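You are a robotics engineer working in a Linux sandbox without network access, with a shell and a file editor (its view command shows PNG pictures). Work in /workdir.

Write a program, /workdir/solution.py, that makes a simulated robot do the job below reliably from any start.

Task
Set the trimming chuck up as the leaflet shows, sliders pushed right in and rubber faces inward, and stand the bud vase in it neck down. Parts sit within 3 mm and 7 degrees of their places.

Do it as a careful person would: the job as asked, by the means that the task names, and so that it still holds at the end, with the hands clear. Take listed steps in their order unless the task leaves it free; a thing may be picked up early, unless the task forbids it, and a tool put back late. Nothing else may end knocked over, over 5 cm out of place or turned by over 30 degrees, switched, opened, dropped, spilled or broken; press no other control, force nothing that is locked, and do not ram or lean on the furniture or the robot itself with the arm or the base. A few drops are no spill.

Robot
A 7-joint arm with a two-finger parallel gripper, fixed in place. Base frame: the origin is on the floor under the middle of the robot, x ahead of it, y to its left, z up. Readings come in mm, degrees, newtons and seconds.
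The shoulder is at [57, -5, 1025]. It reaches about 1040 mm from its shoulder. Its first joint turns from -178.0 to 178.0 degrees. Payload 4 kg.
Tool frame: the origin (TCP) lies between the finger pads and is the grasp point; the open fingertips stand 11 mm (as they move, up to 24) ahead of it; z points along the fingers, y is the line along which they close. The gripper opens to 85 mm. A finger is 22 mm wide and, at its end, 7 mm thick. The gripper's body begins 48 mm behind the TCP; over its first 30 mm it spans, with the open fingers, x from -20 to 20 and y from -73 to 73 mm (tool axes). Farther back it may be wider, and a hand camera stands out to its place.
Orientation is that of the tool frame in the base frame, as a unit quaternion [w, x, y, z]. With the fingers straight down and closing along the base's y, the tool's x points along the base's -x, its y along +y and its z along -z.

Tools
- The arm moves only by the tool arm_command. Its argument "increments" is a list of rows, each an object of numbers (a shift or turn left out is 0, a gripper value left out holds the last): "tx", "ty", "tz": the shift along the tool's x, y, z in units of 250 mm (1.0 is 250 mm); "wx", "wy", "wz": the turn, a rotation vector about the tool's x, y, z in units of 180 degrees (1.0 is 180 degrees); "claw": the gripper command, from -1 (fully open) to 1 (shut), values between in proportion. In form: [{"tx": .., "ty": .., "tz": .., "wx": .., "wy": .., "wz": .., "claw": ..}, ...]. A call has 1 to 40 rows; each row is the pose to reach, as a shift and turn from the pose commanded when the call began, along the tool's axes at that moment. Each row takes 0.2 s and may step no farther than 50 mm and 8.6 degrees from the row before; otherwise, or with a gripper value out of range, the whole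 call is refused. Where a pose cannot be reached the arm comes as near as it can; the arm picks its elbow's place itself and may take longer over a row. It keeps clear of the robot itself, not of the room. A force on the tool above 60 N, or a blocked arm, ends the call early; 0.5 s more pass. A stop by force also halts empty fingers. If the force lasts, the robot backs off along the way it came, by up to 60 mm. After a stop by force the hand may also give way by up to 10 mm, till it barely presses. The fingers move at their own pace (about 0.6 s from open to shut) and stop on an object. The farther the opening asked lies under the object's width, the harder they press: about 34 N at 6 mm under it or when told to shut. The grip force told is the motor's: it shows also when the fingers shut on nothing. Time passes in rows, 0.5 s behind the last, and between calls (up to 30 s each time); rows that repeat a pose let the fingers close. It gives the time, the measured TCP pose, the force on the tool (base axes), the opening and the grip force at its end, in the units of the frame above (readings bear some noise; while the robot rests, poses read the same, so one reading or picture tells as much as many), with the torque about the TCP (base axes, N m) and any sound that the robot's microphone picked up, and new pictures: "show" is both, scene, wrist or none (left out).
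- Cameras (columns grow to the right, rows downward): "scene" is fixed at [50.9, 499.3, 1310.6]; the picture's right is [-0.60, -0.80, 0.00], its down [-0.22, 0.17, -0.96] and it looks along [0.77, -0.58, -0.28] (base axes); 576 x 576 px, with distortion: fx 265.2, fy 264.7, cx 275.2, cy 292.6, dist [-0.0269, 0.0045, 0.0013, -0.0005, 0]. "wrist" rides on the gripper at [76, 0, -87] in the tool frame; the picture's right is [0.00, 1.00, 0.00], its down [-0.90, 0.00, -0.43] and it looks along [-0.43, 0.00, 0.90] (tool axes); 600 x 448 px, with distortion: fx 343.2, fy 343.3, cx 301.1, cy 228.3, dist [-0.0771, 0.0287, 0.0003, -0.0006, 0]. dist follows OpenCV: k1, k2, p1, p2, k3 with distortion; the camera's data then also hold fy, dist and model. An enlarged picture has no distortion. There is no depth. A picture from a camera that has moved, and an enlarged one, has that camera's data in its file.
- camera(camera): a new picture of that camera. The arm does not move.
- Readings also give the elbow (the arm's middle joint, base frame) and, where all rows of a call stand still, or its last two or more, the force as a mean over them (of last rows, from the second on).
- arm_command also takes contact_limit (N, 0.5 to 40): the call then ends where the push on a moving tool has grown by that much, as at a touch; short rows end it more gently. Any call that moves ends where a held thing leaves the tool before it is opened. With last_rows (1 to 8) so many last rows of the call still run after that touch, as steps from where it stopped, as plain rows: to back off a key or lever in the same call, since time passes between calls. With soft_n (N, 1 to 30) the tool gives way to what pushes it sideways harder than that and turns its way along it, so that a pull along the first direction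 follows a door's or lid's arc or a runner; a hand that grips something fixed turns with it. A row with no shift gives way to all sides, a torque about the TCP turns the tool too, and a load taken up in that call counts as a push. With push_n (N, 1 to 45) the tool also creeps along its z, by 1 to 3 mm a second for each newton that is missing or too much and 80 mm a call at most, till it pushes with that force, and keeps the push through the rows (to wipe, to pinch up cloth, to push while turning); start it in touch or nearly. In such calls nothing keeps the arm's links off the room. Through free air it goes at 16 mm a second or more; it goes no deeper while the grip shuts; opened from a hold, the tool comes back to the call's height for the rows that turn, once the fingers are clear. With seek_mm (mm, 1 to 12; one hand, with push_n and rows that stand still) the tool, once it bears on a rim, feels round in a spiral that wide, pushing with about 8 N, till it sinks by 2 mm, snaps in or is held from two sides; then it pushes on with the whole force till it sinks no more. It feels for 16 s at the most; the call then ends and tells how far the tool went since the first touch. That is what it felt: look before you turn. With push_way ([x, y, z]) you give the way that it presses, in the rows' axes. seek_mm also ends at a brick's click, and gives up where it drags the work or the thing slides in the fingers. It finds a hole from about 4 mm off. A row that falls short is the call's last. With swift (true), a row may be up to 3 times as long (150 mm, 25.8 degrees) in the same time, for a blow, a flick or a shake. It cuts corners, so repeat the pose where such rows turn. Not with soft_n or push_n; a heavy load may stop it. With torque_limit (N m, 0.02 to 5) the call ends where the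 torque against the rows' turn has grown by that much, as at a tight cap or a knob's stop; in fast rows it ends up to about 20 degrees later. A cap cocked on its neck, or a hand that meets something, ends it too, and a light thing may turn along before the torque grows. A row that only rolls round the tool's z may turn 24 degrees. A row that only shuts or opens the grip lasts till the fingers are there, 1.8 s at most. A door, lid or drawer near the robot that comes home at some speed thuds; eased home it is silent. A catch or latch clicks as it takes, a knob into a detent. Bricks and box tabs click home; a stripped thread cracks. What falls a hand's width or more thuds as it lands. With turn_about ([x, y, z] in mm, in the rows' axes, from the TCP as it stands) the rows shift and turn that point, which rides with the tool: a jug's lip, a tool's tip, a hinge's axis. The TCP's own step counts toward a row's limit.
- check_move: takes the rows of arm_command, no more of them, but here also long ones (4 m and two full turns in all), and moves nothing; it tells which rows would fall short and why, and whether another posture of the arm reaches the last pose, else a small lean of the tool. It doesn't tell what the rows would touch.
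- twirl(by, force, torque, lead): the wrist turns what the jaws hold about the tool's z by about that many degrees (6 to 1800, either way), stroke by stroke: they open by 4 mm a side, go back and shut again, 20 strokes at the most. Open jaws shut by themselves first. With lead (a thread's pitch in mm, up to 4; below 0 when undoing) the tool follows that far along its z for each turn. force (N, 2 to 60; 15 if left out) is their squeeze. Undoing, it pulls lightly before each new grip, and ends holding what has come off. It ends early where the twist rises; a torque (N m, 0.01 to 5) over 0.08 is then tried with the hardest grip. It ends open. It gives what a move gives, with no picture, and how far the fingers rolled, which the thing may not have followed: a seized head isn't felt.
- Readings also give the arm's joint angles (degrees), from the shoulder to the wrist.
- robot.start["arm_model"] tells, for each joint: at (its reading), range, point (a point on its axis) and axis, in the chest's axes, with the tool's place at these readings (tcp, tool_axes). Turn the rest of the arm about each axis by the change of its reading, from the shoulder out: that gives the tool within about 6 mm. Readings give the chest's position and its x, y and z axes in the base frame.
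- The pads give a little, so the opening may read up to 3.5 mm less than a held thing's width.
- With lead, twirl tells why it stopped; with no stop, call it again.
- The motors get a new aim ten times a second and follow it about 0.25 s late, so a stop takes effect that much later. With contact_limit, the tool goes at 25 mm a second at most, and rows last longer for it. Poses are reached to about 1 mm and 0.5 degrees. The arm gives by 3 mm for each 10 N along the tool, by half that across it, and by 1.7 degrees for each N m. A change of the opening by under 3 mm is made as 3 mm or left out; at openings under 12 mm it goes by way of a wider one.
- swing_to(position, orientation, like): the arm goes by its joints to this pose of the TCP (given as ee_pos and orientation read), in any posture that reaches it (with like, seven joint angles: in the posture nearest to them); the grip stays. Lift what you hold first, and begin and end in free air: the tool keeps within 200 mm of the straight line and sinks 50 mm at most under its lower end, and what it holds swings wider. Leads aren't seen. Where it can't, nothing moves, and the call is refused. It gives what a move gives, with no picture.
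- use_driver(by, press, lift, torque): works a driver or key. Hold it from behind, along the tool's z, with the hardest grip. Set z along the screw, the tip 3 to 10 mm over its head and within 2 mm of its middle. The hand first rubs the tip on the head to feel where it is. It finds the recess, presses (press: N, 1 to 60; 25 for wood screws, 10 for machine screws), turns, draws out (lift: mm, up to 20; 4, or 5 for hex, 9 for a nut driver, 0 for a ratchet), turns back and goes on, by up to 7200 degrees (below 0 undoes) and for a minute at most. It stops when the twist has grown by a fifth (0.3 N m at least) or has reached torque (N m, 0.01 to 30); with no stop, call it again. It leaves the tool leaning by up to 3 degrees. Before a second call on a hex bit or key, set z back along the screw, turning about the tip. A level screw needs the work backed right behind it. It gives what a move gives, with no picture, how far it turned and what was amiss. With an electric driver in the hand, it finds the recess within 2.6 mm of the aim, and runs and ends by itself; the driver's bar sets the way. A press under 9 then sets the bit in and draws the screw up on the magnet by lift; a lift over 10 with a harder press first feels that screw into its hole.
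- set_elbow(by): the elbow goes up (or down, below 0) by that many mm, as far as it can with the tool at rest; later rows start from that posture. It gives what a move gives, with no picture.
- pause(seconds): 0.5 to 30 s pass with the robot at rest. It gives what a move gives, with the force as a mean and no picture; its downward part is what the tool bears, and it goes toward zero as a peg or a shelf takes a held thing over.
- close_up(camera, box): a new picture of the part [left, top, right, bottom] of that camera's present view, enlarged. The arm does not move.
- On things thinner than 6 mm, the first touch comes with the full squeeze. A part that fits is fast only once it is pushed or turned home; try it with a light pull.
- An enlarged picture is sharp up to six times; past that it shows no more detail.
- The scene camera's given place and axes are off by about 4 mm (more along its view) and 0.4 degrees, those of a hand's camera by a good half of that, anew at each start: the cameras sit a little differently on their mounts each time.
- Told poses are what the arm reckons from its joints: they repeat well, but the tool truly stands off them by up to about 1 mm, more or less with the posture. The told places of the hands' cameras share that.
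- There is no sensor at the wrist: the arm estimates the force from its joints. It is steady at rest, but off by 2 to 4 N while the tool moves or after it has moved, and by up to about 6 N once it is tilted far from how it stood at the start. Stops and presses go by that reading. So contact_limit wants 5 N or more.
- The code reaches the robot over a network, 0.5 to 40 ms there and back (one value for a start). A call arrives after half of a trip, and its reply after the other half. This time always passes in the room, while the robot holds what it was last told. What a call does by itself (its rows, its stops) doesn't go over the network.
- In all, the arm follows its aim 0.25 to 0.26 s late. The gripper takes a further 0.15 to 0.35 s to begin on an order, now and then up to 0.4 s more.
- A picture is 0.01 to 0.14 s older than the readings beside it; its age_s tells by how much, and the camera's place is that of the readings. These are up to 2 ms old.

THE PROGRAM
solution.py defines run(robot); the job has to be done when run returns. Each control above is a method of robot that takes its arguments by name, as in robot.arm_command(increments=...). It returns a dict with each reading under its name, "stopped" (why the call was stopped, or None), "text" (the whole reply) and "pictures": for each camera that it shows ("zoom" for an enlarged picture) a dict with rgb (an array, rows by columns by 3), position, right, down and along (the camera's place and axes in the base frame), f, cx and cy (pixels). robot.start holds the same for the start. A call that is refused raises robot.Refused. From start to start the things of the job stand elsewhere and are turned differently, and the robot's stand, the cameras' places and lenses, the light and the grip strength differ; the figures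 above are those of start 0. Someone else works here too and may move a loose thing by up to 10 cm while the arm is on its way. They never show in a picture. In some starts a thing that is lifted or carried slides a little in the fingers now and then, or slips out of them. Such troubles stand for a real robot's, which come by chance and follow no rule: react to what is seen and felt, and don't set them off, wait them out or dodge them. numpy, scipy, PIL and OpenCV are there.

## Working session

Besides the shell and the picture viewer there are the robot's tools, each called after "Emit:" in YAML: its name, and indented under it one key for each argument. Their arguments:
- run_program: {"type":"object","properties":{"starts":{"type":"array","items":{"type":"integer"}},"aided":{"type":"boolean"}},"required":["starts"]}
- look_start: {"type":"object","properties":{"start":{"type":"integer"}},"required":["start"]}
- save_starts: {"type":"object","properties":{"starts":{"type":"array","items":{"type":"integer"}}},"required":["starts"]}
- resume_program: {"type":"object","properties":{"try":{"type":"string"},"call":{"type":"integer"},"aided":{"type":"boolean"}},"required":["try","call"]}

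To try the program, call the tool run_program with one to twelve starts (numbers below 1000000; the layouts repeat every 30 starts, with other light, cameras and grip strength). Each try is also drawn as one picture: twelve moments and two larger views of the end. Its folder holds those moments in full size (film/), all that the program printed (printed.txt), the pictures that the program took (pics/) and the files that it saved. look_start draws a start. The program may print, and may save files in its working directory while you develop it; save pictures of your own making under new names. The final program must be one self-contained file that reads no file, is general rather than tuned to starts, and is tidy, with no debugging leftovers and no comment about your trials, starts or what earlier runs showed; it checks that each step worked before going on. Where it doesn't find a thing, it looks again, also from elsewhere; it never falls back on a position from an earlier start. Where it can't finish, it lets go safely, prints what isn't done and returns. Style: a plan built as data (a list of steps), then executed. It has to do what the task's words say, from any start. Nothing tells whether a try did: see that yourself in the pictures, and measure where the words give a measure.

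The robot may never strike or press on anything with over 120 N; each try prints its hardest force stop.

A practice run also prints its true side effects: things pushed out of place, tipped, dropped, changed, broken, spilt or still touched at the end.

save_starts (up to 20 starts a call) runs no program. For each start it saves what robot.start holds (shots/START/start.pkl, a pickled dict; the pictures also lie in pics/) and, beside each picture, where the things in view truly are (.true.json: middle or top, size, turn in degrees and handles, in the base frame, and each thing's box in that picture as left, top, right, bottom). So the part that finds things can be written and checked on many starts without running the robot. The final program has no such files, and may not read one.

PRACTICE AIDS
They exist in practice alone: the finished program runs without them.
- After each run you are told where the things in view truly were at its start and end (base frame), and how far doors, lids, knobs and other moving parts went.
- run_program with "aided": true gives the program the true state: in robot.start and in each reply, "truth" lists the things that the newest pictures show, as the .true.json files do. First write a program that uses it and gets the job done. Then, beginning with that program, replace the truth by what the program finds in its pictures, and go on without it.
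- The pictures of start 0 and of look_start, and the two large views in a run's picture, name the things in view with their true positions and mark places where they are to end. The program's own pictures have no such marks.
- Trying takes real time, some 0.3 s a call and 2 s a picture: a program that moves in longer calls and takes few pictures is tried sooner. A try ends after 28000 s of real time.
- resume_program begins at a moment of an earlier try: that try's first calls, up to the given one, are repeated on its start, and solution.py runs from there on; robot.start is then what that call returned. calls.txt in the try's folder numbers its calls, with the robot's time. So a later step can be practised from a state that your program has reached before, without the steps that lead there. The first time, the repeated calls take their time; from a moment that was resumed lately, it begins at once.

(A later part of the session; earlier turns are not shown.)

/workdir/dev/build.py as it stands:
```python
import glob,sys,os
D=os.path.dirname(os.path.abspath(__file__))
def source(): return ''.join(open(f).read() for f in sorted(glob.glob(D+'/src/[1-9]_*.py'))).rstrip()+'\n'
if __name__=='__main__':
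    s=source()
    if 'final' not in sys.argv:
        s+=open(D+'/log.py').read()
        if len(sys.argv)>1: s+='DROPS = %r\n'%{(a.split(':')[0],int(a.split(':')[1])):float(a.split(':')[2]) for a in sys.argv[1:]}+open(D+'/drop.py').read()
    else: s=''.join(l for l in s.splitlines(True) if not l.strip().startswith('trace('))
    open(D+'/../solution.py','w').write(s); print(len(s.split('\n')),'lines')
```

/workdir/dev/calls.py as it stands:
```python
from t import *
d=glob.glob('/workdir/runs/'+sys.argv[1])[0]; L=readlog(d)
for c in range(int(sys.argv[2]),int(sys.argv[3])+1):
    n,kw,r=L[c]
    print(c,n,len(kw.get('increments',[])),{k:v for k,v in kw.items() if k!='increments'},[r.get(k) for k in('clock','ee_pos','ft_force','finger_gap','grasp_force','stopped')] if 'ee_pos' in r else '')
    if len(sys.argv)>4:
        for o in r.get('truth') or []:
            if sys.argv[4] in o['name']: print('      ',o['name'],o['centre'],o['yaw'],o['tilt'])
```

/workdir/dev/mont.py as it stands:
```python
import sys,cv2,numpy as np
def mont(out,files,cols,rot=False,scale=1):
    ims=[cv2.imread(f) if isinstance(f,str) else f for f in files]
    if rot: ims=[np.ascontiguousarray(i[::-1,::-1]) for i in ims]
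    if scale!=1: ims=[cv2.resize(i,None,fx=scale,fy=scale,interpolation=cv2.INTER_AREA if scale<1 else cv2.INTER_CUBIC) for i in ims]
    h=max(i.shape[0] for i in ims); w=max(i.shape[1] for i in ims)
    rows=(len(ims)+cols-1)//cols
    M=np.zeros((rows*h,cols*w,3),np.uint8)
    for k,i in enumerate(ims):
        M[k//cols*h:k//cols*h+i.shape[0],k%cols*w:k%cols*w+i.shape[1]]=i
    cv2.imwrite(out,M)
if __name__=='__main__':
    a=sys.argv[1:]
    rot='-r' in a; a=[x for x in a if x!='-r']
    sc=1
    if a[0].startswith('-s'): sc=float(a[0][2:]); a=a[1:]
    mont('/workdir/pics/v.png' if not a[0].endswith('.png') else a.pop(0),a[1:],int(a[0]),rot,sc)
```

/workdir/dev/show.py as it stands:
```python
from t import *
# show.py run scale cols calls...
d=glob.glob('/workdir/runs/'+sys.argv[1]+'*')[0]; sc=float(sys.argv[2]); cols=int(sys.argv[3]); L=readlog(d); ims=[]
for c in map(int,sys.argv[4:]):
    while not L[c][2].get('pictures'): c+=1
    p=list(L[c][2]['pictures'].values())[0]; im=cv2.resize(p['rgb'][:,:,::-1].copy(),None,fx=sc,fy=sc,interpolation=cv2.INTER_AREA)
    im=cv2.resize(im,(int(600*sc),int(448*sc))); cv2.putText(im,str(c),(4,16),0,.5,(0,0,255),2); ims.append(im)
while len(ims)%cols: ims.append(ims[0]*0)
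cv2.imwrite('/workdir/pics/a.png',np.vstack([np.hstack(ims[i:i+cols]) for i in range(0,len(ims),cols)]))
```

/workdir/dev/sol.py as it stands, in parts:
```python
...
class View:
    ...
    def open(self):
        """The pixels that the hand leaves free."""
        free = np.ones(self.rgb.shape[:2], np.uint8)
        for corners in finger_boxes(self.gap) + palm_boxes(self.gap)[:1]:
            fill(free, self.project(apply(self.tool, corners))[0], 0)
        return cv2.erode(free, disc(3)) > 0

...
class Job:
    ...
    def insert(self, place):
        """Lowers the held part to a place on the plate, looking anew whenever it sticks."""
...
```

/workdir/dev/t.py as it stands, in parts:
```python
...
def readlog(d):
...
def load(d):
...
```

Emit:
run_program:
  starts: [0,16,19,22,25]
  aided: true

```text
start 0: the program ran to its end; ended at 672 s after 453 calls; force stops 0; side effects: none; picture: runs/020_start0/film.png
truly, at the start (base frame, mm): chuck plate middle [720.0, 105.0, 753.0], turned -90.0 degrees; chuck slider middle [649.0, 336.0, 758.0], turned 144.0 degrees; square rod middle [578.0, -98.0, 781.0], turned -80.0 degrees; chuck jaw middle [571.0, 279.0, 754.0], turned 166.0 degrees; chuck slider middle [627.0, 279.0, 758.0], turned -1.0 degrees; square rod middle [585.0, -134.0, 781.0], turned -80.0 degrees; chuck jaw middle [727.0, 342.0, 754.0], turned 91.0 degrees; chuck slider middle [800.0, 269.0, 758.0], turned 52.0 degrees; square rod middle [591.0, -169.0, 781.0], turned -80.0 degrees; chuck jaw middle [556.0, 94.0, 754.0], turned -78.0 degrees; upturned bud vase middle [731.0, -120.0, 793.0], turned -54.0 degrees; red thumb nut middle [660.0, -365.0, 876.0], turned -90.0 degrees; rod block middle [585.0, -134.0,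 752.0], turned -80.0 degrees; brush bridge middle [660.0, -450.0, 853.0], turned -90.0 degrees; new screen middle [660.0, -450.0, 827.0], turned -90.0 degrees; red thumb nut middle [660.0, -535.0, 876.0], turned -90.0 degrees
truly, at the end (base frame, mm): chuck plate middle [720.0, 105.0, 753.0], turned -90.0 degrees; chuck slider middle [749.0, 155.0, 770.0], turned -121.0 degrees; square rod middle [520.0, -299.0, 745.0], turned -65.0 degrees; chuck jaw middle [571.0, 279.0, 754.0], turned 166.0 degrees; chuck slider middle [664.0, 105.0, 770.0], turned 0.0 degrees; square rod middle [595.0, -255.0, 745.0], turned -59.0 degrees; chuck jaw middle [727.0, 342.0, 754.0], turned 91.0 degrees; chuck slider middle [748.0, 57.0, 770.0], turned -60.0 degrees; square rod middle [638.0, -70.0, 775.0], turned -57.0 degrees; chuck jaw middle [556.0, 94.0, 754.0], turned -78.0 degrees; upturned bud vase middle [731.0, -120.0, 793.0], turned -54.0 degrees; rod block middle [584.0, -134.0, 752.0], turned -79.0 degrees; bisque collar middle [696.0, -73.0, 755.0], turned -85.0 degrees; torn screen middle [750.0, -270.0, 760.0], turned -90.0 degrees; brush bridge middle [660.0, -450.0, 853.0], turned -90.0 degrees; new screen middle [660.0, -450.0, 827.0], turned -90.0 degrees
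Trouble: the slider is not seen in its place.
Trouble: the slider is not seen in its place.
Trouble: the slider is not seen in its place.
Trouble: practice drop of a rod.
Trouble: practice drop of a rod.
Trouble: the rod does not go into its place.
Trouble: the slider is not seen in its place.
Trouble: a pose is out of reach.
Trouble: a pose is out of reach.
Trouble: no rod can be reached.
Not done: stand a rod in slider 1; stand a rod in slider 2; stand a rod in slider 3; put a jaw on rod 1, rubber face inward; put a jaw on rod 2, rubber face inward; put a jaw on rod 3, rubber face inward; stand the vase neck down between the jaws

start 16: the program ran to its end; ended at 723 s after 469 calls; force stops 0; side effects: none; picture: runs/020_start16/film.png
truly, at the start (base frame, mm): chuck plate middle [720.0, 205.0, 753.0], turned -90.0 degrees; chuck slider middle [532.0, 299.0, 758.0], turned -63.0 degrees; square rod middle [550.0, 101.0, 781.0], turned -80.0 degrees; chuck jaw middle [557.0, 227.0, 754.0], turned 148.0 degrees; chuck slider middle [598.0, 394.0, 758.0], turned 13.0 degrees; square rod middle [556.0, 66.0, 781.0], turned -80.0 degrees; chuck jaw middle [548.0, 171.0, 754.0], turned -140.0 degrees; chuck slider middle [819.0, 363.0, 758.0], turned -21.0 degrees; square rod middle [563.0, 30.0, 781.0], turned -80.0 degrees; chuck jaw middle [799.0, 424.0, 754.0], turned -82.0 degrees; upturned bud vase middle [779.0, -52.0, 793.0], turned -142.0 degrees; rod block middle [556.0, 66.0, 752.0], turned -80.0 degrees; bisque collar middle [745.0, 10.0, 755.0], turned -90.0 degrees; red thumb nut middle [660.0, -265.0, 876.0], turned -90.0 degrees; torn screen middle [750.0, -170.0, 760.0], turned -90.0 degrees
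truly, at the end (base frame, mm): chuck plate middle [719.0, 205.0, 753.0], turned -90.0 degrees; chuck slider middle [663.0, 204.0, 770.0], turned -180.0 degrees; square rod middle [747.0, 253.0, 803.0], turned -120.0 degrees; chuck jaw middle [557.0, 227.0, 754.0], turned 148.0 degrees; chuck slider middle [747.0, 254.0, 770.0], turned 60.0 degrees; square rod middle [663.0, 204.0, 803.0], turned 0.0 degrees; chuck jaw middle [548.0, 171.0, 754.0], turned -140.0 degrees; chuck slider middle [747.0, 156.0, 770.0], turned -60.0 degrees; square rod middle [641.0, 59.0, 745.0], turned 52.0 degrees; chuck jaw middle [799.0, 424.0, 754.0], turned -82.0 degrees; upturned bud vase middle [779.0, -52.0, 793.0], turned -142.0 degrees; rod block middle [554.0, 65.0, 752.0], turned -81.0 degrees; bisque collar middle [745.0, 10.0, 755.0], turned -90.0 degrees; torn screen middle [750.0, -170.0, 760.0], turned -90.0 degrees
Trouble: the slider is not seen in its place.
Trouble: the slider is not seen in its place.
Trouble: the slider is not seen in its place.
Trouble: practice drop of a rod.
Trouble: practice drop of a rod.
Trouble: no rod can be reached.
Trouble: no loose rod is in sight.
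Trouble: no loose rod is in sight.
Trouble: no rod can be reached.
Trouble: no rod can be reached.
Not done: stand a rod in slider 1; stand a rod in slider 3; put a jaw on rod 1, rubber face inward; put a jaw on rod 2, rubber face inward; put a jaw on rod 3, rubber face inward; stand the vase neck down between the jaws

start 19: the program ran to its end; ended at 631 s after 412 calls; force stops 0; side effects: none; picture: runs/020_start19/film.png
truly, at the start (base frame, mm): chuck plate middle [558.0, 3.0, 753.0], turned -88.0 degrees; chuck slider middle [394.0, 55.0, 758.0], turned -162.0 degrees; square rod middle [440.0, -172.0, 781.0], turned -112.0 degrees; chuck jaw middle [386.0, 233.0, 754.0], turned 150.0 degrees; chuck slider middle [634.0, 185.0, 758.0], turned -90.0 degrees; square rod middle [426.0, -206.0, 781.0], turned -112.0 degrees; chuck jaw middle [460.0, 237.0, 754.0], turned 99.0 degrees; chuck slider middle [535.0, 177.0, 758.0], turned 16.0 degrees; square rod middle [412.0, -239.0, 781.0], turned -112.0 degrees; chuck jaw middle [629.0, 251.0, 754.0], turned -112.0 degrees; upturned bud vase middle [565.0, -212.0, 793.0], turned -118.0 degrees
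truly, at the end (base frame, mm): chuck plate middle [557.0, 3.0, 753.0], turned -88.0 degrees; chuck slider middle [501.0, 1.0, 770.0], turned -178.0 degrees; square rod middle [589.0, -45.0, 803.0], turned -58.0 degrees; chuck jaw middle [386.0, 233.0, 754.0], turned 150.0 degrees; chuck slider middle [584.0, 53.0, 770.0], turned -118.0 degrees; square rod middle [559.0, 10.0, 802.0], turned -42.0 degrees; chuck jaw middle [460.0, 237.0, 754.0], turned 99.0 degrees; chuck slider middle [588.0, -45.0, 770.0], turned -58.0 degrees; square rod middle [474.0, -219.0, 745.0], turned -178.0 degrees; chuck jaw middle [629.0, 251.0, 754.0], turned -112.0 degrees; upturned bud vase middle [565.0, -212.0, 793.0], turned -118.0 degrees; red thumb nut middle [510.0, -635.0, 876.0], turned -90.0 degrees; brush bridge middle [510.0, -550.0, 853.0], turned -90.0 degrees; red thumb nut middle [510.0, -465.0, 876.0], turned -90.0 degrees; new screen middle [510.0, -550.0, 827.0], turned -90.0 degrees; leaflet middle [825.0, -580.0, 873.0], turned -90.0 degrees
Trouble: the slider is not seen in its place.
Trouble: the slider is not seen in its place.
Trouble: the slider is not seen in its place.
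Trouble: the slider is not seen in its place.
Trouble: the slider is not where it was seen.
Trouble: practice drop of a rod.
Trouble: practice drop of a rod.
Trouble: the rod is not where it was seen.
Trouble: no loose rod is in sight.
Trouble: the rod is not where it was seen.
Not done: stand a rod in slider 2; stand a rod in slider 3; put a jaw on rod 1, rubber face inward; put a jaw on rod 2, rubber face inward; put a jaw on rod 3, rubber face inward; stand the vase neck down between the jaws

start 22: the program ran to its end; ended at 668 s after 436 calls; force stops 0; side effects: none; picture: runs/020_start22/film.png
truly, at the start (base frame, mm): chuck plate middle [596.0, 154.0, 753.0], turned -87.0 degrees; chuck slider middle [444.0, 337.0, 758.0], turned -19.0 degrees; square rod middle [452.0, -24.0, 781.0], turned -79.0 degrees; chuck jaw middle [674.0, 401.0, 754.0], turned 11.0 degrees; chuck slider middle [538.0, 322.0, 758.0], turned -17.0 degrees; square rod middle [459.0, -59.0, 781.0], turned -79.0 degrees; chuck jaw middle [550.0, 415.0, 754.0], turned -72.0 degrees; chuck slider middle [685.0, 310.0, 758.0], turned -21.0 degrees; square rod middle [466.0, -94.0, 781.0], turned -79.0 degrees; chuck jaw middle [729.0, 375.0, 754.0], turned -67.0 degrees; upturned bud vase middle [559.0, -96.0, 793.0], turned 115.0 degrees
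truly, at the end (base frame, mm): chuck plate middle [596.0, 153.0, 753.0], turned -87.0 degrees; chuck slider middle [622.0, 203.0, 770.0], turned 63.0 degrees; square rod middle [623.0, 203.0, 803.0], turned -27.0 degrees; chuck jaw middle [674.0, 401.0, 754.0], turned 11.0 degrees; chuck slider middle [540.0, 151.0, 770.0], turned 3.0 degrees; square rod middle [540.0, 151.0, 803.0], turned 2.0 degrees; chuck jaw middle [550.0, 415.0, 754.0], turned -72.0 degrees; chuck slider middle [626.0, 106.0, 770.0], turned -57.0 degrees; square rod middle [525.0, -35.0, 745.0], turned 163.0 degrees; chuck jaw middle [729.0, 375.0, 754.0], turned -67.0 degrees; upturned bud vase middle [559.0, -96.0, 793.0], turned 115.0 degrees; rod block middle [458.0, -59.0, 752.0], turned -79.0 degrees; red thumb nut middle [560.0, -315.0, 876.0], turned -90.0 degrees; bisque collar middle [645.0, -40.0, 755.0], turned -90.0 degrees; torn screen middle [650.0, -220.0, 760.0], turned -90.0 degrees; brush bridge middle [560.0, -400.0, 853.0], turned -90.0 degrees
Trouble: the slider is not seen in its place.
Trouble: the slider is not seen in its place.
Trouble: the slider is not seen in its place.
Trouble: practice drop of a rod.
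Trouble: practice drop of a rod.
Trouble: no rod can be reached.
Trouble: no rod can be reached.
Trouble: no rod can be reached.
Trouble: no rod can be reached.
Trouble: no rod can be reached.
Not done: stand a rod in slider 3; put a jaw on rod 1, rubber face inward; put a jaw on rod 2, rubber face inward; put a jaw on rod 3, rubber face inward; stand the vase neck down between the jaws

start 25: the program ran to its end; ended at 642 s after 429 calls; force stops 0; side effects: none; picture: runs/020_start25/film.png
truly, at the start (base frame, mm): chuck plate middle [547.0, 106.0, 753.0], turned -91.0 degrees; chuck slider middle [429.0, 275.0, 758.0], turned 165.0 degrees; square rod middle [460.0, -57.0, 781.0], turned -59.0 degrees; chuck jaw middle [377.0, 345.0, 754.0], turned -36.0 degrees; chuck slider middle [536.0, 260.0, 758.0], turned 12.0 degrees; square rod middle [479.0, -87.0, 781.0], turned -59.0 degrees; chuck jaw middle [603.0, 263.0, 754.0], turned 145.0 degrees; chuck slider middle [559.0, 337.0, 758.0], turned -95.0 degrees; square rod middle [498.0, -118.0, 781.0], turned -59.0 degrees; chuck jaw middle [675.0, 312.0, 754.0], turned 79.0 degrees; upturned bud vase middle [633.0, -166.0, 793.0], turned -95.0 degrees; rod block middle [479.0, -87.0, 752.0], turned -59.0 degrees; bisque collar middle [595.0, -90.0, 755.0], turned -90.0 degrees
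truly, at the end (base frame, mm): chuck plate middle [547.0, 105.0, 753.0], turned -91.0 degrees; chuck slider middle [491.0, 106.0, 770.0], turned 179.0 degrees; square rod middle [491.0, 107.0, 803.0], turned -1.0 degrees; chuck jaw middle [377.0, 345.0, 754.0], turned -36.0 degrees; chuck slider middle [574.0, 56.0, 770.0], turned -61.0 degrees; square rod middle [576.0, 153.0, 803.0], turned -31.0 degrees; chuck jaw middle [603.0, 263.0, 754.0], turned 145.0 degrees; chuck slider middle [576.0, 153.0, 770.0], turned -121.0 degrees; square rod middle [517.0, -54.0, 758.0], turned -51.0 degrees; chuck jaw middle [675.0, 312.0, 754.0], turned 79.0 degrees; upturned bud vase middle [633.0, -166.0, 793.0], turned -95.0 degrees; red thumb nut middle [510.0, -535.0, 876.0], turned -90.0 degrees; brush bridge middle [510.0, -450.0, 853.0], turned -90.0 degrees; leaflet middle [825.0, -480.0, 873.0], turned -90.0 degrees; new screen middle [510.0, -450.0, 827.0], turned -90.0 degrees; red thumb nut middle [510.0, -365.0, 876.0], turned -90.0 degrees
Trouble: the slider is not seen in its place.
Trouble: the slider is not seen in its place.
Trouble: the slider is not seen in its place.
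Trouble: practice drop of a rod.
Trouble: practice drop of a rod.
Trouble: the rod is not where it was seen.
Trouble: the rod is not where it was seen.
Trouble: no rod can be reached.
Trouble: no loose rod is in sight.
Trouble: the rod is not where it was seen.
Not done: stand a rod in slider 3; put a jaw on rod 1, rubber face inward; put a jaw on rod 2, rubber face inward; put a jaw on rod 3, rubber face inward; stand the vase neck down between the jaws
```

```bash
cd /workdir; for s in 0 19; do echo == $s; grep -vE "inspect|survey|^ *[0-9]+ (plate|ref|rods) " runs/020_start$s/trace.txt | cut -c1-170 | awk '$1>30'| grep -v "STEP\|gripped"; done
```

```text
== 0
 36 hold 0.79 [-0.1 1.5 1.0] 0.02 slider-true[1.2 -0.5 1.7] t0/0
 38 lowered True [-0.4 0.2 0.8]
 43 confirm 0 0.84 [11.4 0.5 0.1] [-0.0 -0.1 -0.5] slider-true[1.5 -1.1 1.6] t0/0
 43 TROUBLE the slider is not seen in its place
 68 shove 1.47 [-5.0 -10.3 -0.2]
 75 confirm 0 0.00 [-0.0 -0.0 0.0] [-0.0 -0.0 -0.0] slider-true[0.9 -1.1 1.0] t0/0
 75 TROUBLE the slider is not seen in its place
 99 choose [627.6 278.1 758.8] cost 0.00 0.00 width 20 lean 0.00 None
102 look 0.74 slider-true[1.7 -0.8 0.9] t0/0
110 hold 0.85 [-0.2 0.2 -0.1] 0.02 slider-true[0.4 -1.0 0.2] t0/0
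112 lowered True [0.3 0.2 -0.1]
117 confirm 1 0.80 [38.8 -0.5 0.0] [-0.0 -0.0 1.4] slider-true[0.2 -1.3 0.9] t0/0
117 TROUBLE the slider is not seen in its place
142 shove 1.11 [38.4 -1.1 -0.2]
149 confirm 1 0.77 [0.5 0.1 0.1] [0.0 0.0 -0.6] slider-true[0.7 -1.2 0.9] t0/0
149 choose [801.5 267.6 758.6] cost 1.10 0.75 width 20 lean 30.00 None
152 look 0.83 slider-true[1.1 -1.5 0.7] t0/0
160 hold 0.80 [-1.1 -0.9 1.6] 2.64 slider-true[0.4 -0.5 3.7] t3/1
162 lowered True [-0.3 -0.2 3.7]
164 pushed 2.51
168 confirm 2 0.78 [1.1 0.4 0.1] [-0.0 -0.1 0.0] slider-true[0.8 -0.8 0.6] t0/0
168 choose [591.0 -170.2 781.6] cost 0.38 0.37 width 10 lean 15.00 None
171 look 0.91 rod-true[0.4 -0.5 0.6] t0/0
179 TROUBLE practice drop of a rod
203 fallen rod [602.5 -155.0 754.3] 1.00 rod-true[23.5 -21.9 -35.7] t90/0 0.34 rod-true[17.9 -13.5 -16.6] t12/0
203 choose [584.9 -135.1 781.3] cost 0.38 0.37 width 10 lean 15.00 None
206 look 0.94 rod-true[0.4 -0.6 0.3] t0/0
214 hold 0.91 [-0.0 0.2 -1.6] 0.01 rod-true[-0.7 0.6 -0.9] t0/0
216 lowered True [-0.3 0.3 -1.3]
219 confirm 0 0.87 [0.4 -0.5 -0.0] [0.5 -0.0 0.1] rod-true[-0.6 -0.2 -0.1] t1/0
219 choose [578.3 -99.8 781.3] cost 0.00 0.00 width 10 lean 0.00 None
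222 look 0.96 rod-true[-0.1 0.1 0.3] t0/0
230 TROUBLE practice drop of a rod
254 fallen rod [595.0 -150.0 761.8] 0.47 rod-true[-44.2 -80.3 -30.2] t90/0 0.56 rod-true[-38.5 -87.1 -16.9] t87/0
254 fallen rod [590.0 -115.0 753.8] 0.69 rod-true[-40.2 -38.4 -30.2] t90/0 0.59 rod-true[-47.3 -39.0 -21.7] t75/0
254 fallen rod [652.5 65.0 761.8] 0.73 rod-true[0.4 -1.0 -1.0] t0/0 0.34 rod-true[4.9 -21.2 -35.5] t82/0
254 fallen rod [770.0 90.0 769.8] 0.25 rod-true[18.0 -70.8 -33.0] t90/0 0.32 rod-true[18.5 -67.0 -34.4] t80/0
254 fallen rod [765.0 185.0 761.8] 0.33 rod-true[4.4 18.0 -33.0] t90/0 0.23 rod-true[19.0 30.5 -46.9] t46/0
254 fallen rod [770.0 20.0 745.8] 0.21 rod-true[105.2 -26.7 -31.0] t90/0 0.19 rod-true[118.9 -42.6 -60.2] t44/0
270 fallen rod [580.0 -600.0 769.8] 0.64 rod-true[-37.9 -527.5 -30.2] t90/0 0.35 rod-true[-52.5 -535.8 -7.2] t79/0
270 fallen rod [585.0 -112.5 761.8] 0.54 rod-true[-49.3 -48.1 -30.2] t90/0 0.38 rod-true[-42.2 -39.5 -10.7] t81/0
270 fallen rod [595.0 -155.0 753.8] 1.00 rod-true[-33.4 -72.7 -30.2] t90/0 0.41 rod-true[-36.2 -87.8 -15.8] t86/0
270 fallen rod [692.5 -600.0 817.8] 0.45 rod-true[46.7 -529.2 -30.2] t90/0 0.37 rod-true[55.4 -517.3 49.2] t88/0
270 fallen rod [652.5 65.0 761.8] 0.73 rod-true[0.4 -1.0 -1.0] t0/0 0.34 rod-true[4.9 -21.2 -35.5] t82/0
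270 fallen rod [912.5 -217.5 865.8] 0  0.39 rod-true[280.5 -146.4 81.6] t75/0
270 choose [649.4 66.0 800.0] cost 0.37 0.37 width 10 lean 15.00 None
273 look 0.92 rod-true[1.3 -1.3 -1.0] t0/0
281 hold 0.78 [-0.0 0.2 -2.4] -0.00 rod-true[1.5 -1.3 -3.2] t1/4
284 hold 0.72 [-1.3 0.6 -3.4] 2.37 rod-true[2.5 -0.1 -6.2] t2/5
286 lowered True [1.0 -1.0 17.9]
289 hold 0.71 [-0.0 -0.6 0.6] -0.00 rod-true[2.0 0.1 -5.6] t0/8
291 lowered True [-0.3 -1.4 18.5]
294 hold 0.69 [-0.0 0.1 -0.1] -0.01 rod-true[2.1 0.5 -5.7] t0/8
296 lowered True [-0.1 -1.4 18.1]
299 hold 0.59 [-0.0 -0.1 -0.2] -0.00 rod-true[2.4 0.3 -6.0] t0/7
301 lowered True [0.1 -1.9 16.1]
304 hold 0.78 [-0.0 0.2 0.1] 0.00 rod-true[2.2 0.9 -6.5] t0/7
306 lowered True [0.2 -2.1 16.0]
309 hold 0.90 [0.8 -0.1 0.3] -1.56 rod-true[1.3 -0.1 -6.3] t1/8
311 lowered True [0.5 -1.1 15.8]
314 hold 0.64 [1.0 -0.7 1.0] -2.10 rod-true[0.2 -1.2 -5.6] t2/6
316 lowered True [0.2 -0.8 16.8]
319 hold 0.50 [0.0 -1.1 -0.8] -0.00 rod-true[-0.7 0.2 -5.9] t0/4
321 lowered True [0.3 -0.5 15.6]
322 TROUBLE the rod does not go into its place
350 fallen rod [590.0 -115.0 755.0] 1.00 rod-true[-37.2 -48.4 -29.0] t90/0 0.22 rod-true[-44.0 -40.0 -6.9] t83/0
350 fallen rod [595.0 -150.0 763.0] 1.00 rod-true[-5.2 97.9 1.0] t90/90 0.32 rod-true[-38.9 -79.5 -8.1] t42/0
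350 fallen rod [667.5 77.5 771.0] 0.28 rod-true[23.2 150.7 26.3] t0/0 0.22 rod-true[29.5 148.6 -1.4] t28/0
350 fallen rod [525.0 -300.0 747.0] 0.79 rod-true[0.1 -0.8 1.0] t90/90 0.73 rod-true[0.1 -2.1 2.4] t77/90
350 shove 1.47 [-2.1 -5.0 -0.5]
357 confirm 0 0.00 [0.0 0.0 -0.0] [-0.0 0.0 -0.0] slider-true[0.5 -2.0 1.2] t0/0
357 TROUBLE the slider is not seen in its place
381 fallen rod [590.0 -115.0 747.0] 0.22 rod-true[-44.4 -47.9 1.0] t0/0 0.27 rod-true[-47.3 -33.6 -27.4] t45/0
381 fallen rod [597.5 -152.5 755.0] 0.96 rod-true[6.0 96.3 1.0] t90/90 0.75 rod-true[-39.0 -87.2 -17.6] t86/0
381 fallen rod [667.5 77.5 763.0] 0.28 rod-true[23.1 150.8 26.3] t0/0 0.26 rod-true[32.7 151.3 -1.1] t22/0
381 fallen rod [530.0 -297.5 747.0] 0.81 rod-true[-0.1 -0.6 1.0] t90/90 0.79 rod-true[0.1 -3.2 -0.4] t83/90
381 fallen rod [595.0 -257.5 747.0] 0.74 rod-true[-0.6 -0.1 1.0] t90/90 0.47 rod-true[1.3 -3.6 1.0] t78/90
381 fallen rod [765.0 27.5 747.0] 0.21 rod-true[110.0 103.1 26.3] t0/0 0.30 rod-true[122.3 109.9 -15.8] t28/0
381 choose [519.9 -299.6 746.0] cost 2.33 1.50 width 10 lean 60.00 None
383 TROUBLE a pose is out of reach
408 fallen rod [580.0 -117.5 819.0] 0.48 rod-true[-58.4 -35.4 -29.0] t90/0 0.33 rod-true[-50.1 -40.7 30.6] t66/0
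408 fallen rod [592.5 -150.0 763.0] 0.73 rod-true[-51.0 -74.8 -29.0] t90/0 0.42 rod-true[-36.5 -75.1 -8.4] t61/0
408 fallen rod [665.0 77.5 771.0] 0.28 rod-true[22.4 151.3 26.3] t0/0 0.25 rod-true[22.8 151.0 0.6] t22/0
408 fallen rod [525.0 -297.5 747.0] 0.80 rod-true[-0.7 1.1 1.0] t90/90 0.81 rod-true[-0.5 -1.9 -2.6] t90/90
408 fallen rod [595.0 -255.0 747.0] 0.75 rod-true[-1.3 1.6 1.0] t90/90 0.58 rod-true[-1.5 2.8 9.0] t77/90
408 fallen rod [765.0 27.5 747.0] 0.29 rod-true[113.5 108.0 -3.7] t90/0 0.18 rod-true[128.8 113.1 -29.2] t62/0
408 choose [519.3 -297.9 746.0] cost 2.32 1.50 width 10 lean 60.00 None
410 TROUBLE a pose is out of reach
435 fallen rod [590.0 -115.0 747.0] 0.54 rod-true[-45.0 -38.1 -29.0] t90/0 0.28 rod-true[-38.5 -60.3 -27.4] t30/0
435 fallen rod [595.0 -150.0 763.0] 0.25 rod-true[-45.2 -85.6 1.0] t0/0 0.33 rod-true[-37.4 -85.1 -15.0] t82/0
435 fallen rod [665.0 77.5 771.0] 0.27 rod-true[22.7 151.4 26.2] t0/0 0.20 rod-true[30.5 149.1 -14.2] t27/0
435 fallen rod [532.5 -295.0 747.0] 0.80 rod-true[-0.2 0.9 1.0] t90/90 0.81 rod-true[-0.2 -2.2 -2.6] t88/90
435 fallen rod [595.0 -255.0 747.0] 0.73 rod-true[-0.9 1.5 1.0] t90/90 0.68 rod-true[-0.8 0.5 2.8] t74/90
435 fallen rod [765.0 27.5 747.0] 0.24 rod-true[116.0 107.4 -3.8] t90/0 0.25 rod-true[127.6 102.6 -34.7] t30/0
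451 fallen rod [580.0 -600.0 771.0] 0.54 rod-true[78.5 -296.0 1.0] t90/90 0.35 rod-true[62.0 -304.8 21.6] t62/90
451 fallen rod [585.0 -110.0 763.0] 0.64 rod-true[-49.9 -45.9 -29.0] t90/0 0.28 rod-true[-44.8 -37.7 -3.6] t66/0
451 fallen rod [595.0 -152.5 755.0] 0.70 rod-true[-32.4 -83.3 -29.0] t90/0 0.29 rod-true[-40.5 -84.9 -9.5] t79/0
451 fallen rod [692.5 -600.0 819.0] 0.43 rod-true[182.9 -300.3 31.0] t0/90 0.41 rod-true[168.6 -282.1 88.9] t88/90
451 fallen rod [912.5 -215.0 867.0] 0  0.35 rod-true[274.4 -142.7 87.0] t71/0
451 fallen rod [1032.5 407.5 867.0] 0.41 rod-true[399.7 485.6 -29.0] t90/0 0.10 rod-true[359.6 487.0 89.4] t61/0
451 TROUBLE no rod can be reached
== 19
 36 hold 0.94 [0.1 0.2 1.4] -0.00 slider-true[0.1 -0.1 1.4] t0/0
 38 lowered True [0.2 -0.1 1.5]
 43 confirm 0 0.83 [11.6 0.2 0.2] [0.1 -0.0 0.9] slider-true[0.0 0.7 0.3] t0/0
 43 TROUBLE the slider is not seen in its place
 68 shove 0.67 [-6.3 9.8 -0.6]
 75 confirm 0 0.16 [35.2 -0.1 0.1] [-0.1 -0.1 0.8] slider-true[18.1 -29.2 0.2] t0/0
 75 TROUBLE the slider is not seen in its place
 99 choose [634.4 186.2 757.9] cost 0.00 0.00 width 20 lean 0.00 None
102 look 0.95 slider-true[-0.0 0.4 0.2] t0/0
110 hold 0.94 [-0.1 -0.3 -0.1] -0.02 slider-true[-0.4 0.9 -0.1] t0/0
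112 lowered True [0.1 0.7 -0.1]
117 confirm 1 0.86 [39.0 0.1 0.2] [0.0 -0.2 0.3] slider-true[0.0 0.2 -0.8] t0/0
117 TROUBLE the slider is not seen in its place
142 shove 0.31 [-17.5 -33.1 -1.1]
149 confirm 1 0.25 [3.3 0.5 -0.0] [-0.0 0.0 0.5] slider-true[0.7 3.8 -0.5] t0/0
149 TROUBLE the slider is not seen in its place
173 choose [393.8 56.3 757.3] cost 0.50 0.00 width 20 lean 0.00 None
176 look 0.00 slider-true[23.8 -56.7 -0.7] t0/0
176 TROUBLE the slider is not where it was seen
201 choose [360.4 136.2 757.3] cost 0.59 0.00 width 20 lean 0.00 None
204 look 0.92 slider-true[-0.2 0.6 -0.4] t0/0
212 hold 0.88 [-0.1 -0.4 0.3] -0.01 slider-true[-0.6 1.2 -0.2] t0/0
214 lowered True [-0.3 0.7 0.6]
216 pushed 0.31
220 confirm 2 0.80 [0.7 0.2 0.1] [0.0 0.0 -1.5] slider-true[-0.2 0.9 -0.7] t0/0
220 choose [412.3 -238.2 780.3] cost 0.00 0.00 width 10 lean 0.00 None
223 look 0.91 rod-true[0.5 1.4 -0.7] t0/0
231 TROUBLE practice drop of a rod
255 fallen rod [415.0 -245.0 777.1] 0.41 rod-true[-12.0 -28.7 -36.9] t90/0 0.34 rod-true[-14.4 -35.4 -8.0] t31/0
255 fallen rod [415.0 -222.5 801.1] 0.39 rod-true[-13.3 -28.4 -36.9] t90/0 0.40 rod-true[-14.7 -26.1 6.9] t40/0
255 fallen rod [472.5 -202.5 745.1] 0.82 rod-true[0.1 -0.3 -0.9] t90/90 0.79 rod-true[0.0 -0.9 1.9] t81/90
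255 choose [439.1 -171.6 780.1] cost 0.00 0.00 width 10 lean 0.00 None
258 look 0.95 rod-true[-0.5 0.6 -0.9] t0/0
266 hold 0.99 [0.0 -0.0 -0.1] 0.01 rod-true[-0.3 1.8 -1.1] t0/0
268 lowered True [0.2 0.3 -1.1]
271 confirm 0 1.00 [0.8 0.8 -0.1] [-0.5 1.0 0.9] rod-true[-0.8 1.0 -0.1] t1/0
271 choose [425.6 -204.9 780.1] cost 0.00 0.00 width 10 lean 0.00 None
274 look 0.94 rod-true[0.5 0.5 -0.9] t0/0
282 TROUBLE practice drop of a rod
306 fallen rod [415.0 -225.0 761.8] 0.25 rod-true[-63.2 1.2 29.8] t0/90 0.26 rod-true[-60.8 -10.3 9.2] t38/90
306 fallen rod [417.5 -247.5 769.8] 0.27 rod-true[-47.6 -25.3 29.8] t0/90 0.33 rod-true[-42.9 -14.2 27.7] t67/90
306 fallen rod [422.5 -187.5 761.8] 0.38 rod-true[-49.2 22.1 -0.2] t90/90 0.27 rod-true[-43.3 35.3 14.2] t37/90
306 fallen rod [442.5 -182.5 777.8] 0.53 rod-true[-31.1 27.5 -0.2] t90/90 0.28 rod-true[-24.6 39.7 41.8] t80/90
306 fallen rod [605.0 -17.5 769.8] 0.19 rod-true[17.8 28.8 -33.0] t90/0 0.56 rod-true[16.4 25.9 -45.1] t67/0
322 fallen rod [692.5 -600.0 833.8] 0  0.36 rod-true[216.3 -379.7 94.7] t51/90
322 fallen rod [677.5 -562.5 857.8] 0  0.71 rod-true[189.7 -351.3 123.8] t64/90
322 fallen rod [415.0 -225.0 761.8] 0.33 rod-true[-58.9 -7.1 -0.2] t90/90 0.26 rod-true[-58.8 -8.9 14.2] t45/90
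322 fallen rod [415.0 -247.5 769.8] 0.48 rod-true[-60.7 -11.8 -0.2] t90/90 0.18 rod-true[-62.8 -26.4 10.8] t34/90
322 fallen rod [580.0 -600.0 769.8] 0.46 rod-true[104.6 -382.5 -0.2] t90/90 0.65 rod-true[102.0 -361.5 47.7] t22/90
322 way out 2.20 68 1.45
325 look 0.03 rod-true[187.3 -350.0 123.8] t64/90
325 TROUBLE the rod is not where it was seen
350 fallen rod [912.5 -247.5 801.8] 0.12 rod-true[322.8 -201.0 -28.2] t0/0 0.32 rod-true[315.5 -209.6 2.8] t68/0
350 fallen rod [415.0 -225.0 761.8] 0.36 rod-true[-65.2 -7.6 -0.2] t90/90 0.23 rod-true[-56.3 -6.5 19.2] t70/90
350 fallen rod [867.5 -210.0 857.8] 0  0.33 rod-true[265.9 -175.2 62.1] t56/0
350 fallen rod [420.0 -187.5 753.8] 0.35 rod-true[-49.8 21.7 -0.2] t90/90 0.35 rod-true[-48.5 25.8 -3.6] t44/90
350 fallen rod [342.5 165.0 865.8] 0  0.27 rod-true[-219.2 150.6 54.2] t11/0
366 fallen rod [687.5 -587.5 841.8] 0  0.31 rod-true[210.6 -371.7 102.1] t87/90
366 fallen rod [415.0 -225.0 761.8] 0.49 rod-true[-59.0 -11.4 -0.2] t90/90 0.26 rod-true[-54.4 -6.3 17.2] t67/90
366 fallen rod [580.0 -600.0 769.8] 0.39 rod-true[111.7 -392.8 -0.2] t90/90 0.51 rod-true[110.5 -383.5 18.7] t26/90
366 fallen rod [437.5 -185.0 769.8] 0.39 rod-true[-35.7 31.5 29.8] t0/90 0.37 rod-true[-26.5 26.9 25.9] t87/90
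366 fallen rod [452.5 -447.5 865.8] 0.52 rod-true[-21.6 -266.4 -0.2] t90/90 0.36 rod-true[-13.1 -221.3 126.2] t73/90
366 TROUBLE no loose rod is in sight
391 fallen rod [420.0 -227.5 761.8] 0.39 rod-true[-59.4 -6.8 29.8] t0/90 0.69 rod-true[-49.5 -0.3 12.8] t88/90
391 fallen rod [435.0 -187.5 769.8] 0.30 rod-true[-44.2 14.0 29.8] t0/90 0.36 rod-true[-35.5 33.9 25.0] t66/90
391 fallen rod [607.5 -15.0 769.8] 0.15 rod-true[16.3 31.9 -33.0] t90/0 0.31 rod-true[15.2 30.9 -39.8] t90/0
391 fallen rod [717.5 -487.5 817.8] 0  0.39 rod-true[239.2 -262.0 72.2] t50/90
391 fallen rod [600.0 82.5 753.8] 0.26 rod-true[37.9 55.5 -32.0] t90/0 0.24 rod-true[41.0 77.3 -56.7] t32/0
407 fallen rod [677.5 -562.5 857.8] 0  0.72 rod-true[186.2 -368.4 128.9] t44/90
407 fallen rod [695.0 -600.0 825.8] 0  0.29 rod-true[219.2 -385.6 86.6] t66/90
407 fallen rod [415.0 -230.0 753.8] 0.36 rod-true[-64.6 -14.3 -0.2] t90/90 0.27 rod-true[-58.8 -9.8 13.8] t46/90
407 fallen rod [580.0 -600.0 769.8] 0.48 rod-true[115.2 -390.9 -0.2] t90/90 0.68 rod-true[105.5 -366.5 37.7] t20/90
407 fallen rod [437.5 -187.5 769.8] 0.34 rod-true[-27.1 24.6 29.8] t0/90 0.34 rod-true[-33.7 34.5 27.9] t75/90
407 way out 3.20 57 2.33
410 look 0.07 rod-true[193.7 -363.1 128.9] t44/90
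410 TROUBLE the rod is not where it was seen
```

```bash
cd /workdir; sed -n '/^270 choose/,/^286/p' runs/020_start0/trace.txt | cut -c1-150; python3 dev/calls.py 020_start0 273 286 rod | grep -vE "block|745.0\]" | cut -c1-150;  python3 dev/calls.py 020_start0 382 383; python3 - <<'E'
import sys; sys.path.insert(0,'/workdir/dev')
from t import *
L=readlog('/workdir/runs/020_start0'); print(L[383][2]['text'][:900])
E
python3 dev/show.py 020_start0 0.6 4 273 277 281 284 232 236 244 246
```

```text
270 choose [649.4 66.0 800.0] cost 0.37 0.37 width 10 lean 15.00 None
273 look 0.92 rod-true[1.3 -1.3 -1.0] t0/0
276 gripped 10.00 [-0.2 0.4 -0.2]
277 ref 0.89 [0.3 1.3 0.0] 0.01 rod-true[1.1 -1.8 -1.0] t0/0
280 plate 0.87 [0.6 0.1 1.1] 0.19
281 hold 0.78 [-0.0 0.2 -2.4] -0.00 rod-true[1.5 -1.3 -3.2] t1/4
283 plate 0.88 [-0.1 0.1 0.1] 0.03
284 hold 0.72 [-1.3 0.6 -3.4] 2.37 rod-true[2.5 -0.1 -6.2] t2/5
286 lowered True [1.0 -1.0 17.9]
273 close_up 0 {'camera': 'wrist', 'box': [194, 177, 399, 330]} 
       square rod [649.0, 67.0, 801.0] -11.0 0
       square rod [749.0, 153.0, 803.0] -30.0 0
       square rod [638.0, -70.0, 775.0] -57.0 0
274 arm_command 2 {} [413.4, [649.7, 62.1, 879.7], [-0.5, 0.6, 0.5], 25.6, 0.1, None]
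       square rod [649.0, 67.0, 801.0] -11.0 0
       square rod [749.0, 153.0, 803.0] -30.0 0
       square rod [638.0, -70.0, 775.0] -57.0 0
275 arm_command 2 {'contact_limit': 7} [415.7, [649.4, 62.6, 834.2], [0.7, -0.1, 0.1], 25.6, 0.0, None]
       square rod [649.0, 67.0, 801.0] -11.0 0
       square rod [749.0, 153.0, 803.0] -30.0 0
       square rod [638.0, -70.0, 775.0] -57.0 0
276 arm_command 1 {} [416.8, [649.4, 62.6, 834.3], [0.3, -0.2, 0.2], 10.0, 33.9, None]
       square rod [650.0, 67.0, 801.0] -11.0 0
       square rod [749.0, 153.0, 803.0] -30.0 0
       square rod [638.0, -70.0, 775.0] -57.0 0
277 close_up 0 {'camera': 'wrist', 'box': [231, 235, 361, 333]} 
       square rod [650.0, 67.0, 801.0] -11.0 0
       square rod [749.0, 153.0, 803.0] -30.0 0
       square rod [638.0, -70.0, 775.0] -57.0 0
278 arm_command 2 {} [417.8, [649.6, 61.7, 889.3], [-0.5, 0.0, -1.6], 10.0, 33.7, None]
       square rod [650.0, 66.0, 856.0] -11.0 0
       square rod [749.0, 153.0, 803.0] -30.0 0
       square rod [638.0, -70.0, 775.0] -57.0 0
279 arm_command 5 {} [419.4, [745.1, 148.3, 870.6], [-5.5, -3.5, 0.0], 10.0, 34.1, None]
       square rod [746.0, 151.0, 837.0] -30.0 4
       square rod [752.0, 157.0, 804.0] -30.0 8
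       square rod [638.0, -70.0, 775.0] -57.0 0
280 close_up 0 {'camera': 'wrist', 'box': [86, 125, 519, 448]} 
       square rod [746.0, 151.0, 837.0] -30.0 4
       square rod [752.0, 157.0, 804.0] -30.0 8
       square rod [638.0, -70.0, 775.0] -57.0 0
281 close_up 0 {'camera': 'wrist', 'box': [234, 236, 365, 334]} 
       square rod [746.0, 151.0, 837.0] -30.0 4
       square rod [752.0, 157.0, 804.0] -30.0 8
       square rod [638.0, -70.0, 775.0] -57.0 0
282 arm_command 2 {} [420.6, [746.8, 149.8, 873.9], [-3.3, -3.5, -2.6], 10.0, 33.6, None]
       square rod [748.0, 152.0, 840.0] -30.0 5
       square rod [752.0, 157.0, 804.0] -30.0 8
       square rod [638.0, -70.0, 775.0] -57.0 0
283 close_up 0 {'camera': 'wrist', 'box': [87, 128, 515, 448]} 
       square rod [748.0, 152.0, 840.0] -30.0 5
       square rod [752.0, 157.0, 804.0] -30.0 8
       square rod [638.0, -70.0, 775.0] -57.0 0
284 close_up 0 {'camera': 'wrist', 'box': [237, 235, 365, 330]} 
       square rod [748.0, 152.0, 840.0] -30.0 5
       square rod [752.0, 157.0, 804.0] -30.0 8
       square rod [638.0, -70.0, 775.0] -57.0 0
285 arm_command 2 {} [421.7, [746.9, 152.3, 872.2], [-2.6, -2.9, 0.1], 10.0, 33.8, None]
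       square rod [748.0, 153.0, 838.0] -30.0 7
       square rod [752.0, 157.0, 804.0] -30.0 8
       square rod [638.0, -70.0, 775.0] -57.0 0
286 arm_command 2 {'contact_limit': 7} [423.1, [747.1, 150.5, 862.3], [-1.2, -2.6, 0.1], 10.0, 33.9, "stopped in row 1: the force on the tool changed 
       square rod [748.0, 151.0, 828.0] -30.0 8
       square rod [752.0, 157.0, 804.0] -30.0 7
       square rod [638.0, -70.0, 775.0] -57.0 0
382 arm_command 1 {} [554.3, [474.7, -105.6, 985.1], [-0.2, 1.0, 0.0], 24.8, 0.1, None]
383 arm_command 23 {} [557.9, [482.1, -230.4, 891.4], [-0.6, 1.1, 0.5], 24.8, 0.0, None]
clock: 557.9
ee_pos: [482.1, -230.4, 891.4]
orientation: [0.206, -0.636, 0.733, -0.129]
ft_force: [-0.6, 1.1, 0.5]
moment: [-0.14, -0.05, -0.1]
finger_gap: 24.8
grasp_force: 0.0
joint angles: [-175.3, -63.2, -85.6, 114.3, -88.6, 96.3, 11.0]
elbow: [435.9, 42.8, 1209.0]
out of reach, approached as far as the arm can: row 14 (row 14: joint 1 at its end (1 is at the shoulder); short by 11.0 mm and 6.0 degrees)
joints allow a turn about the tool's z of: [180.0, -160.0]
chest position: [-0.1, -0.3, 1024.7]
chest axes: [[1.0, 0.0, 0.0], [0.0, 1.0, 0.0], [0.0, 0.0, 1.0]]
```

View /workdir/pics/a.png

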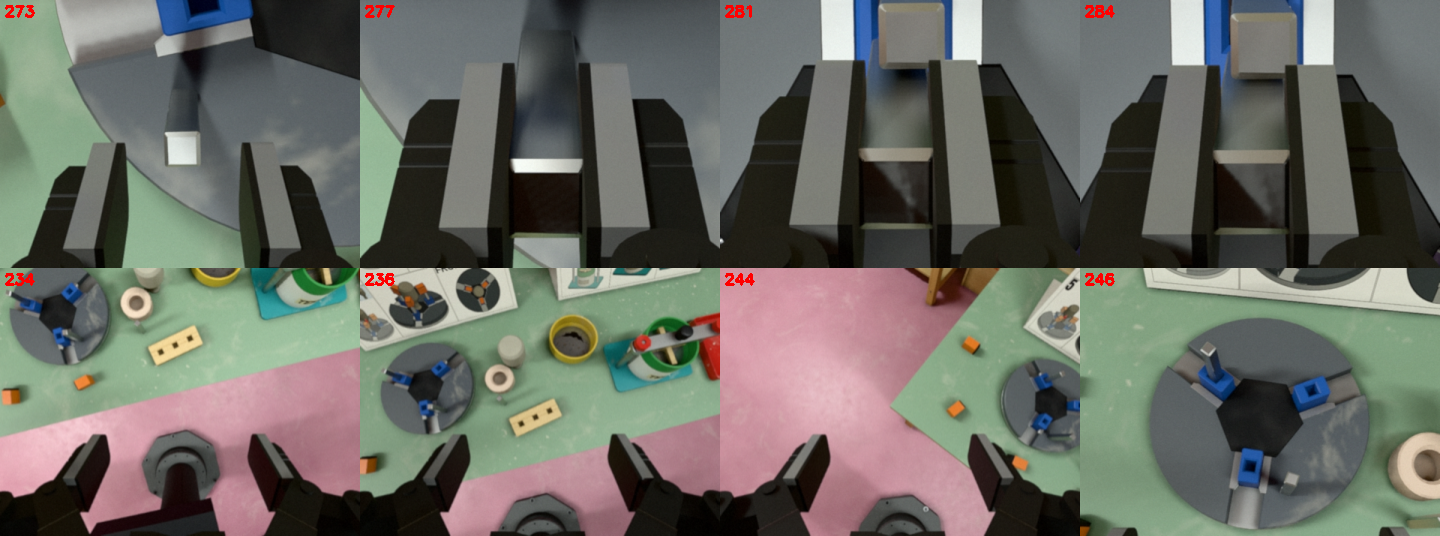

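```bash
cd /workdir; grep -h "inspect rod" runs/020_*/trace.txt | awk '{printf "%s ", $5}'; echo; python3 - <<'E'
import sys; sys.path.insert(0,'/workdir/dev')
from t import *
def joints(d):
    R=[]
    with open(d+'/log.pkl','rb') as f:
        while True:
            try: r=pickle.load(f)[2]
            except EOFError: break
            if 'joint angles' in r: R.append(r['joint angles'])
    return np.array(R)
for d in ['020_start0','019_start16','019_start27','019_start25','018_start29','018_start28']:
    J=joints('/workdir/runs/'+d); print(d,J[3:,2][::12].round().astype(int).tolist())
E
```

```text
0.39 0.37 0.61 0.36 0.37 0.39 0.35 0.37 0.38 0.36 0.65 0.64 0.68 0.59 0.68 0.60 0.70 0.56 0.71 0.38 0.40 0.38 0.36 0.37 0.36 0.38 0.69 0.35 0.38 0.72 0.37 0.36 0.76 0.35 0.41 0.44 0.43 0.36 0.78 0.38 0.36 0.77 0.81 0.38 0.77 0.81 0.37 0.79 0.78 0.37 0.76 0.77 0.37 0.38 0.38 0.39 0.35 0.67 0.36 0.81 0.82 0.70 0.84 0.36 0.77 0.82 0.36 0.70 0.82 0.38 
020_start0 [-5, -12, -31, -30, -37, -42, -46, -67, -64, -23, -76, -26, -46, -60, -63, -60, -58, -59, -67, -90, -82, -81, -98, -81]
019_start16 [-7, -27, -39, -18, 20, -1, -13, -20, 9, -11, -27, -20]
019_start27 [-3, -15, -33, -12, 9, 2, -10, 6, -17, -14, -6, 22, -7]
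019_start25 [-6, 22, -5, 8, 22, 16, 9, 22, -9, 5, 18, -4]
018_start29 [-3, 14, 1, -28, -13, 2, -6, 8, 7, 7, -12, -17, 20]
018_start28 [-2, -11, -28, 0, -27, -23, -1, -15, -24, -24, 0, 0, -11, -27, -26, -38]
```

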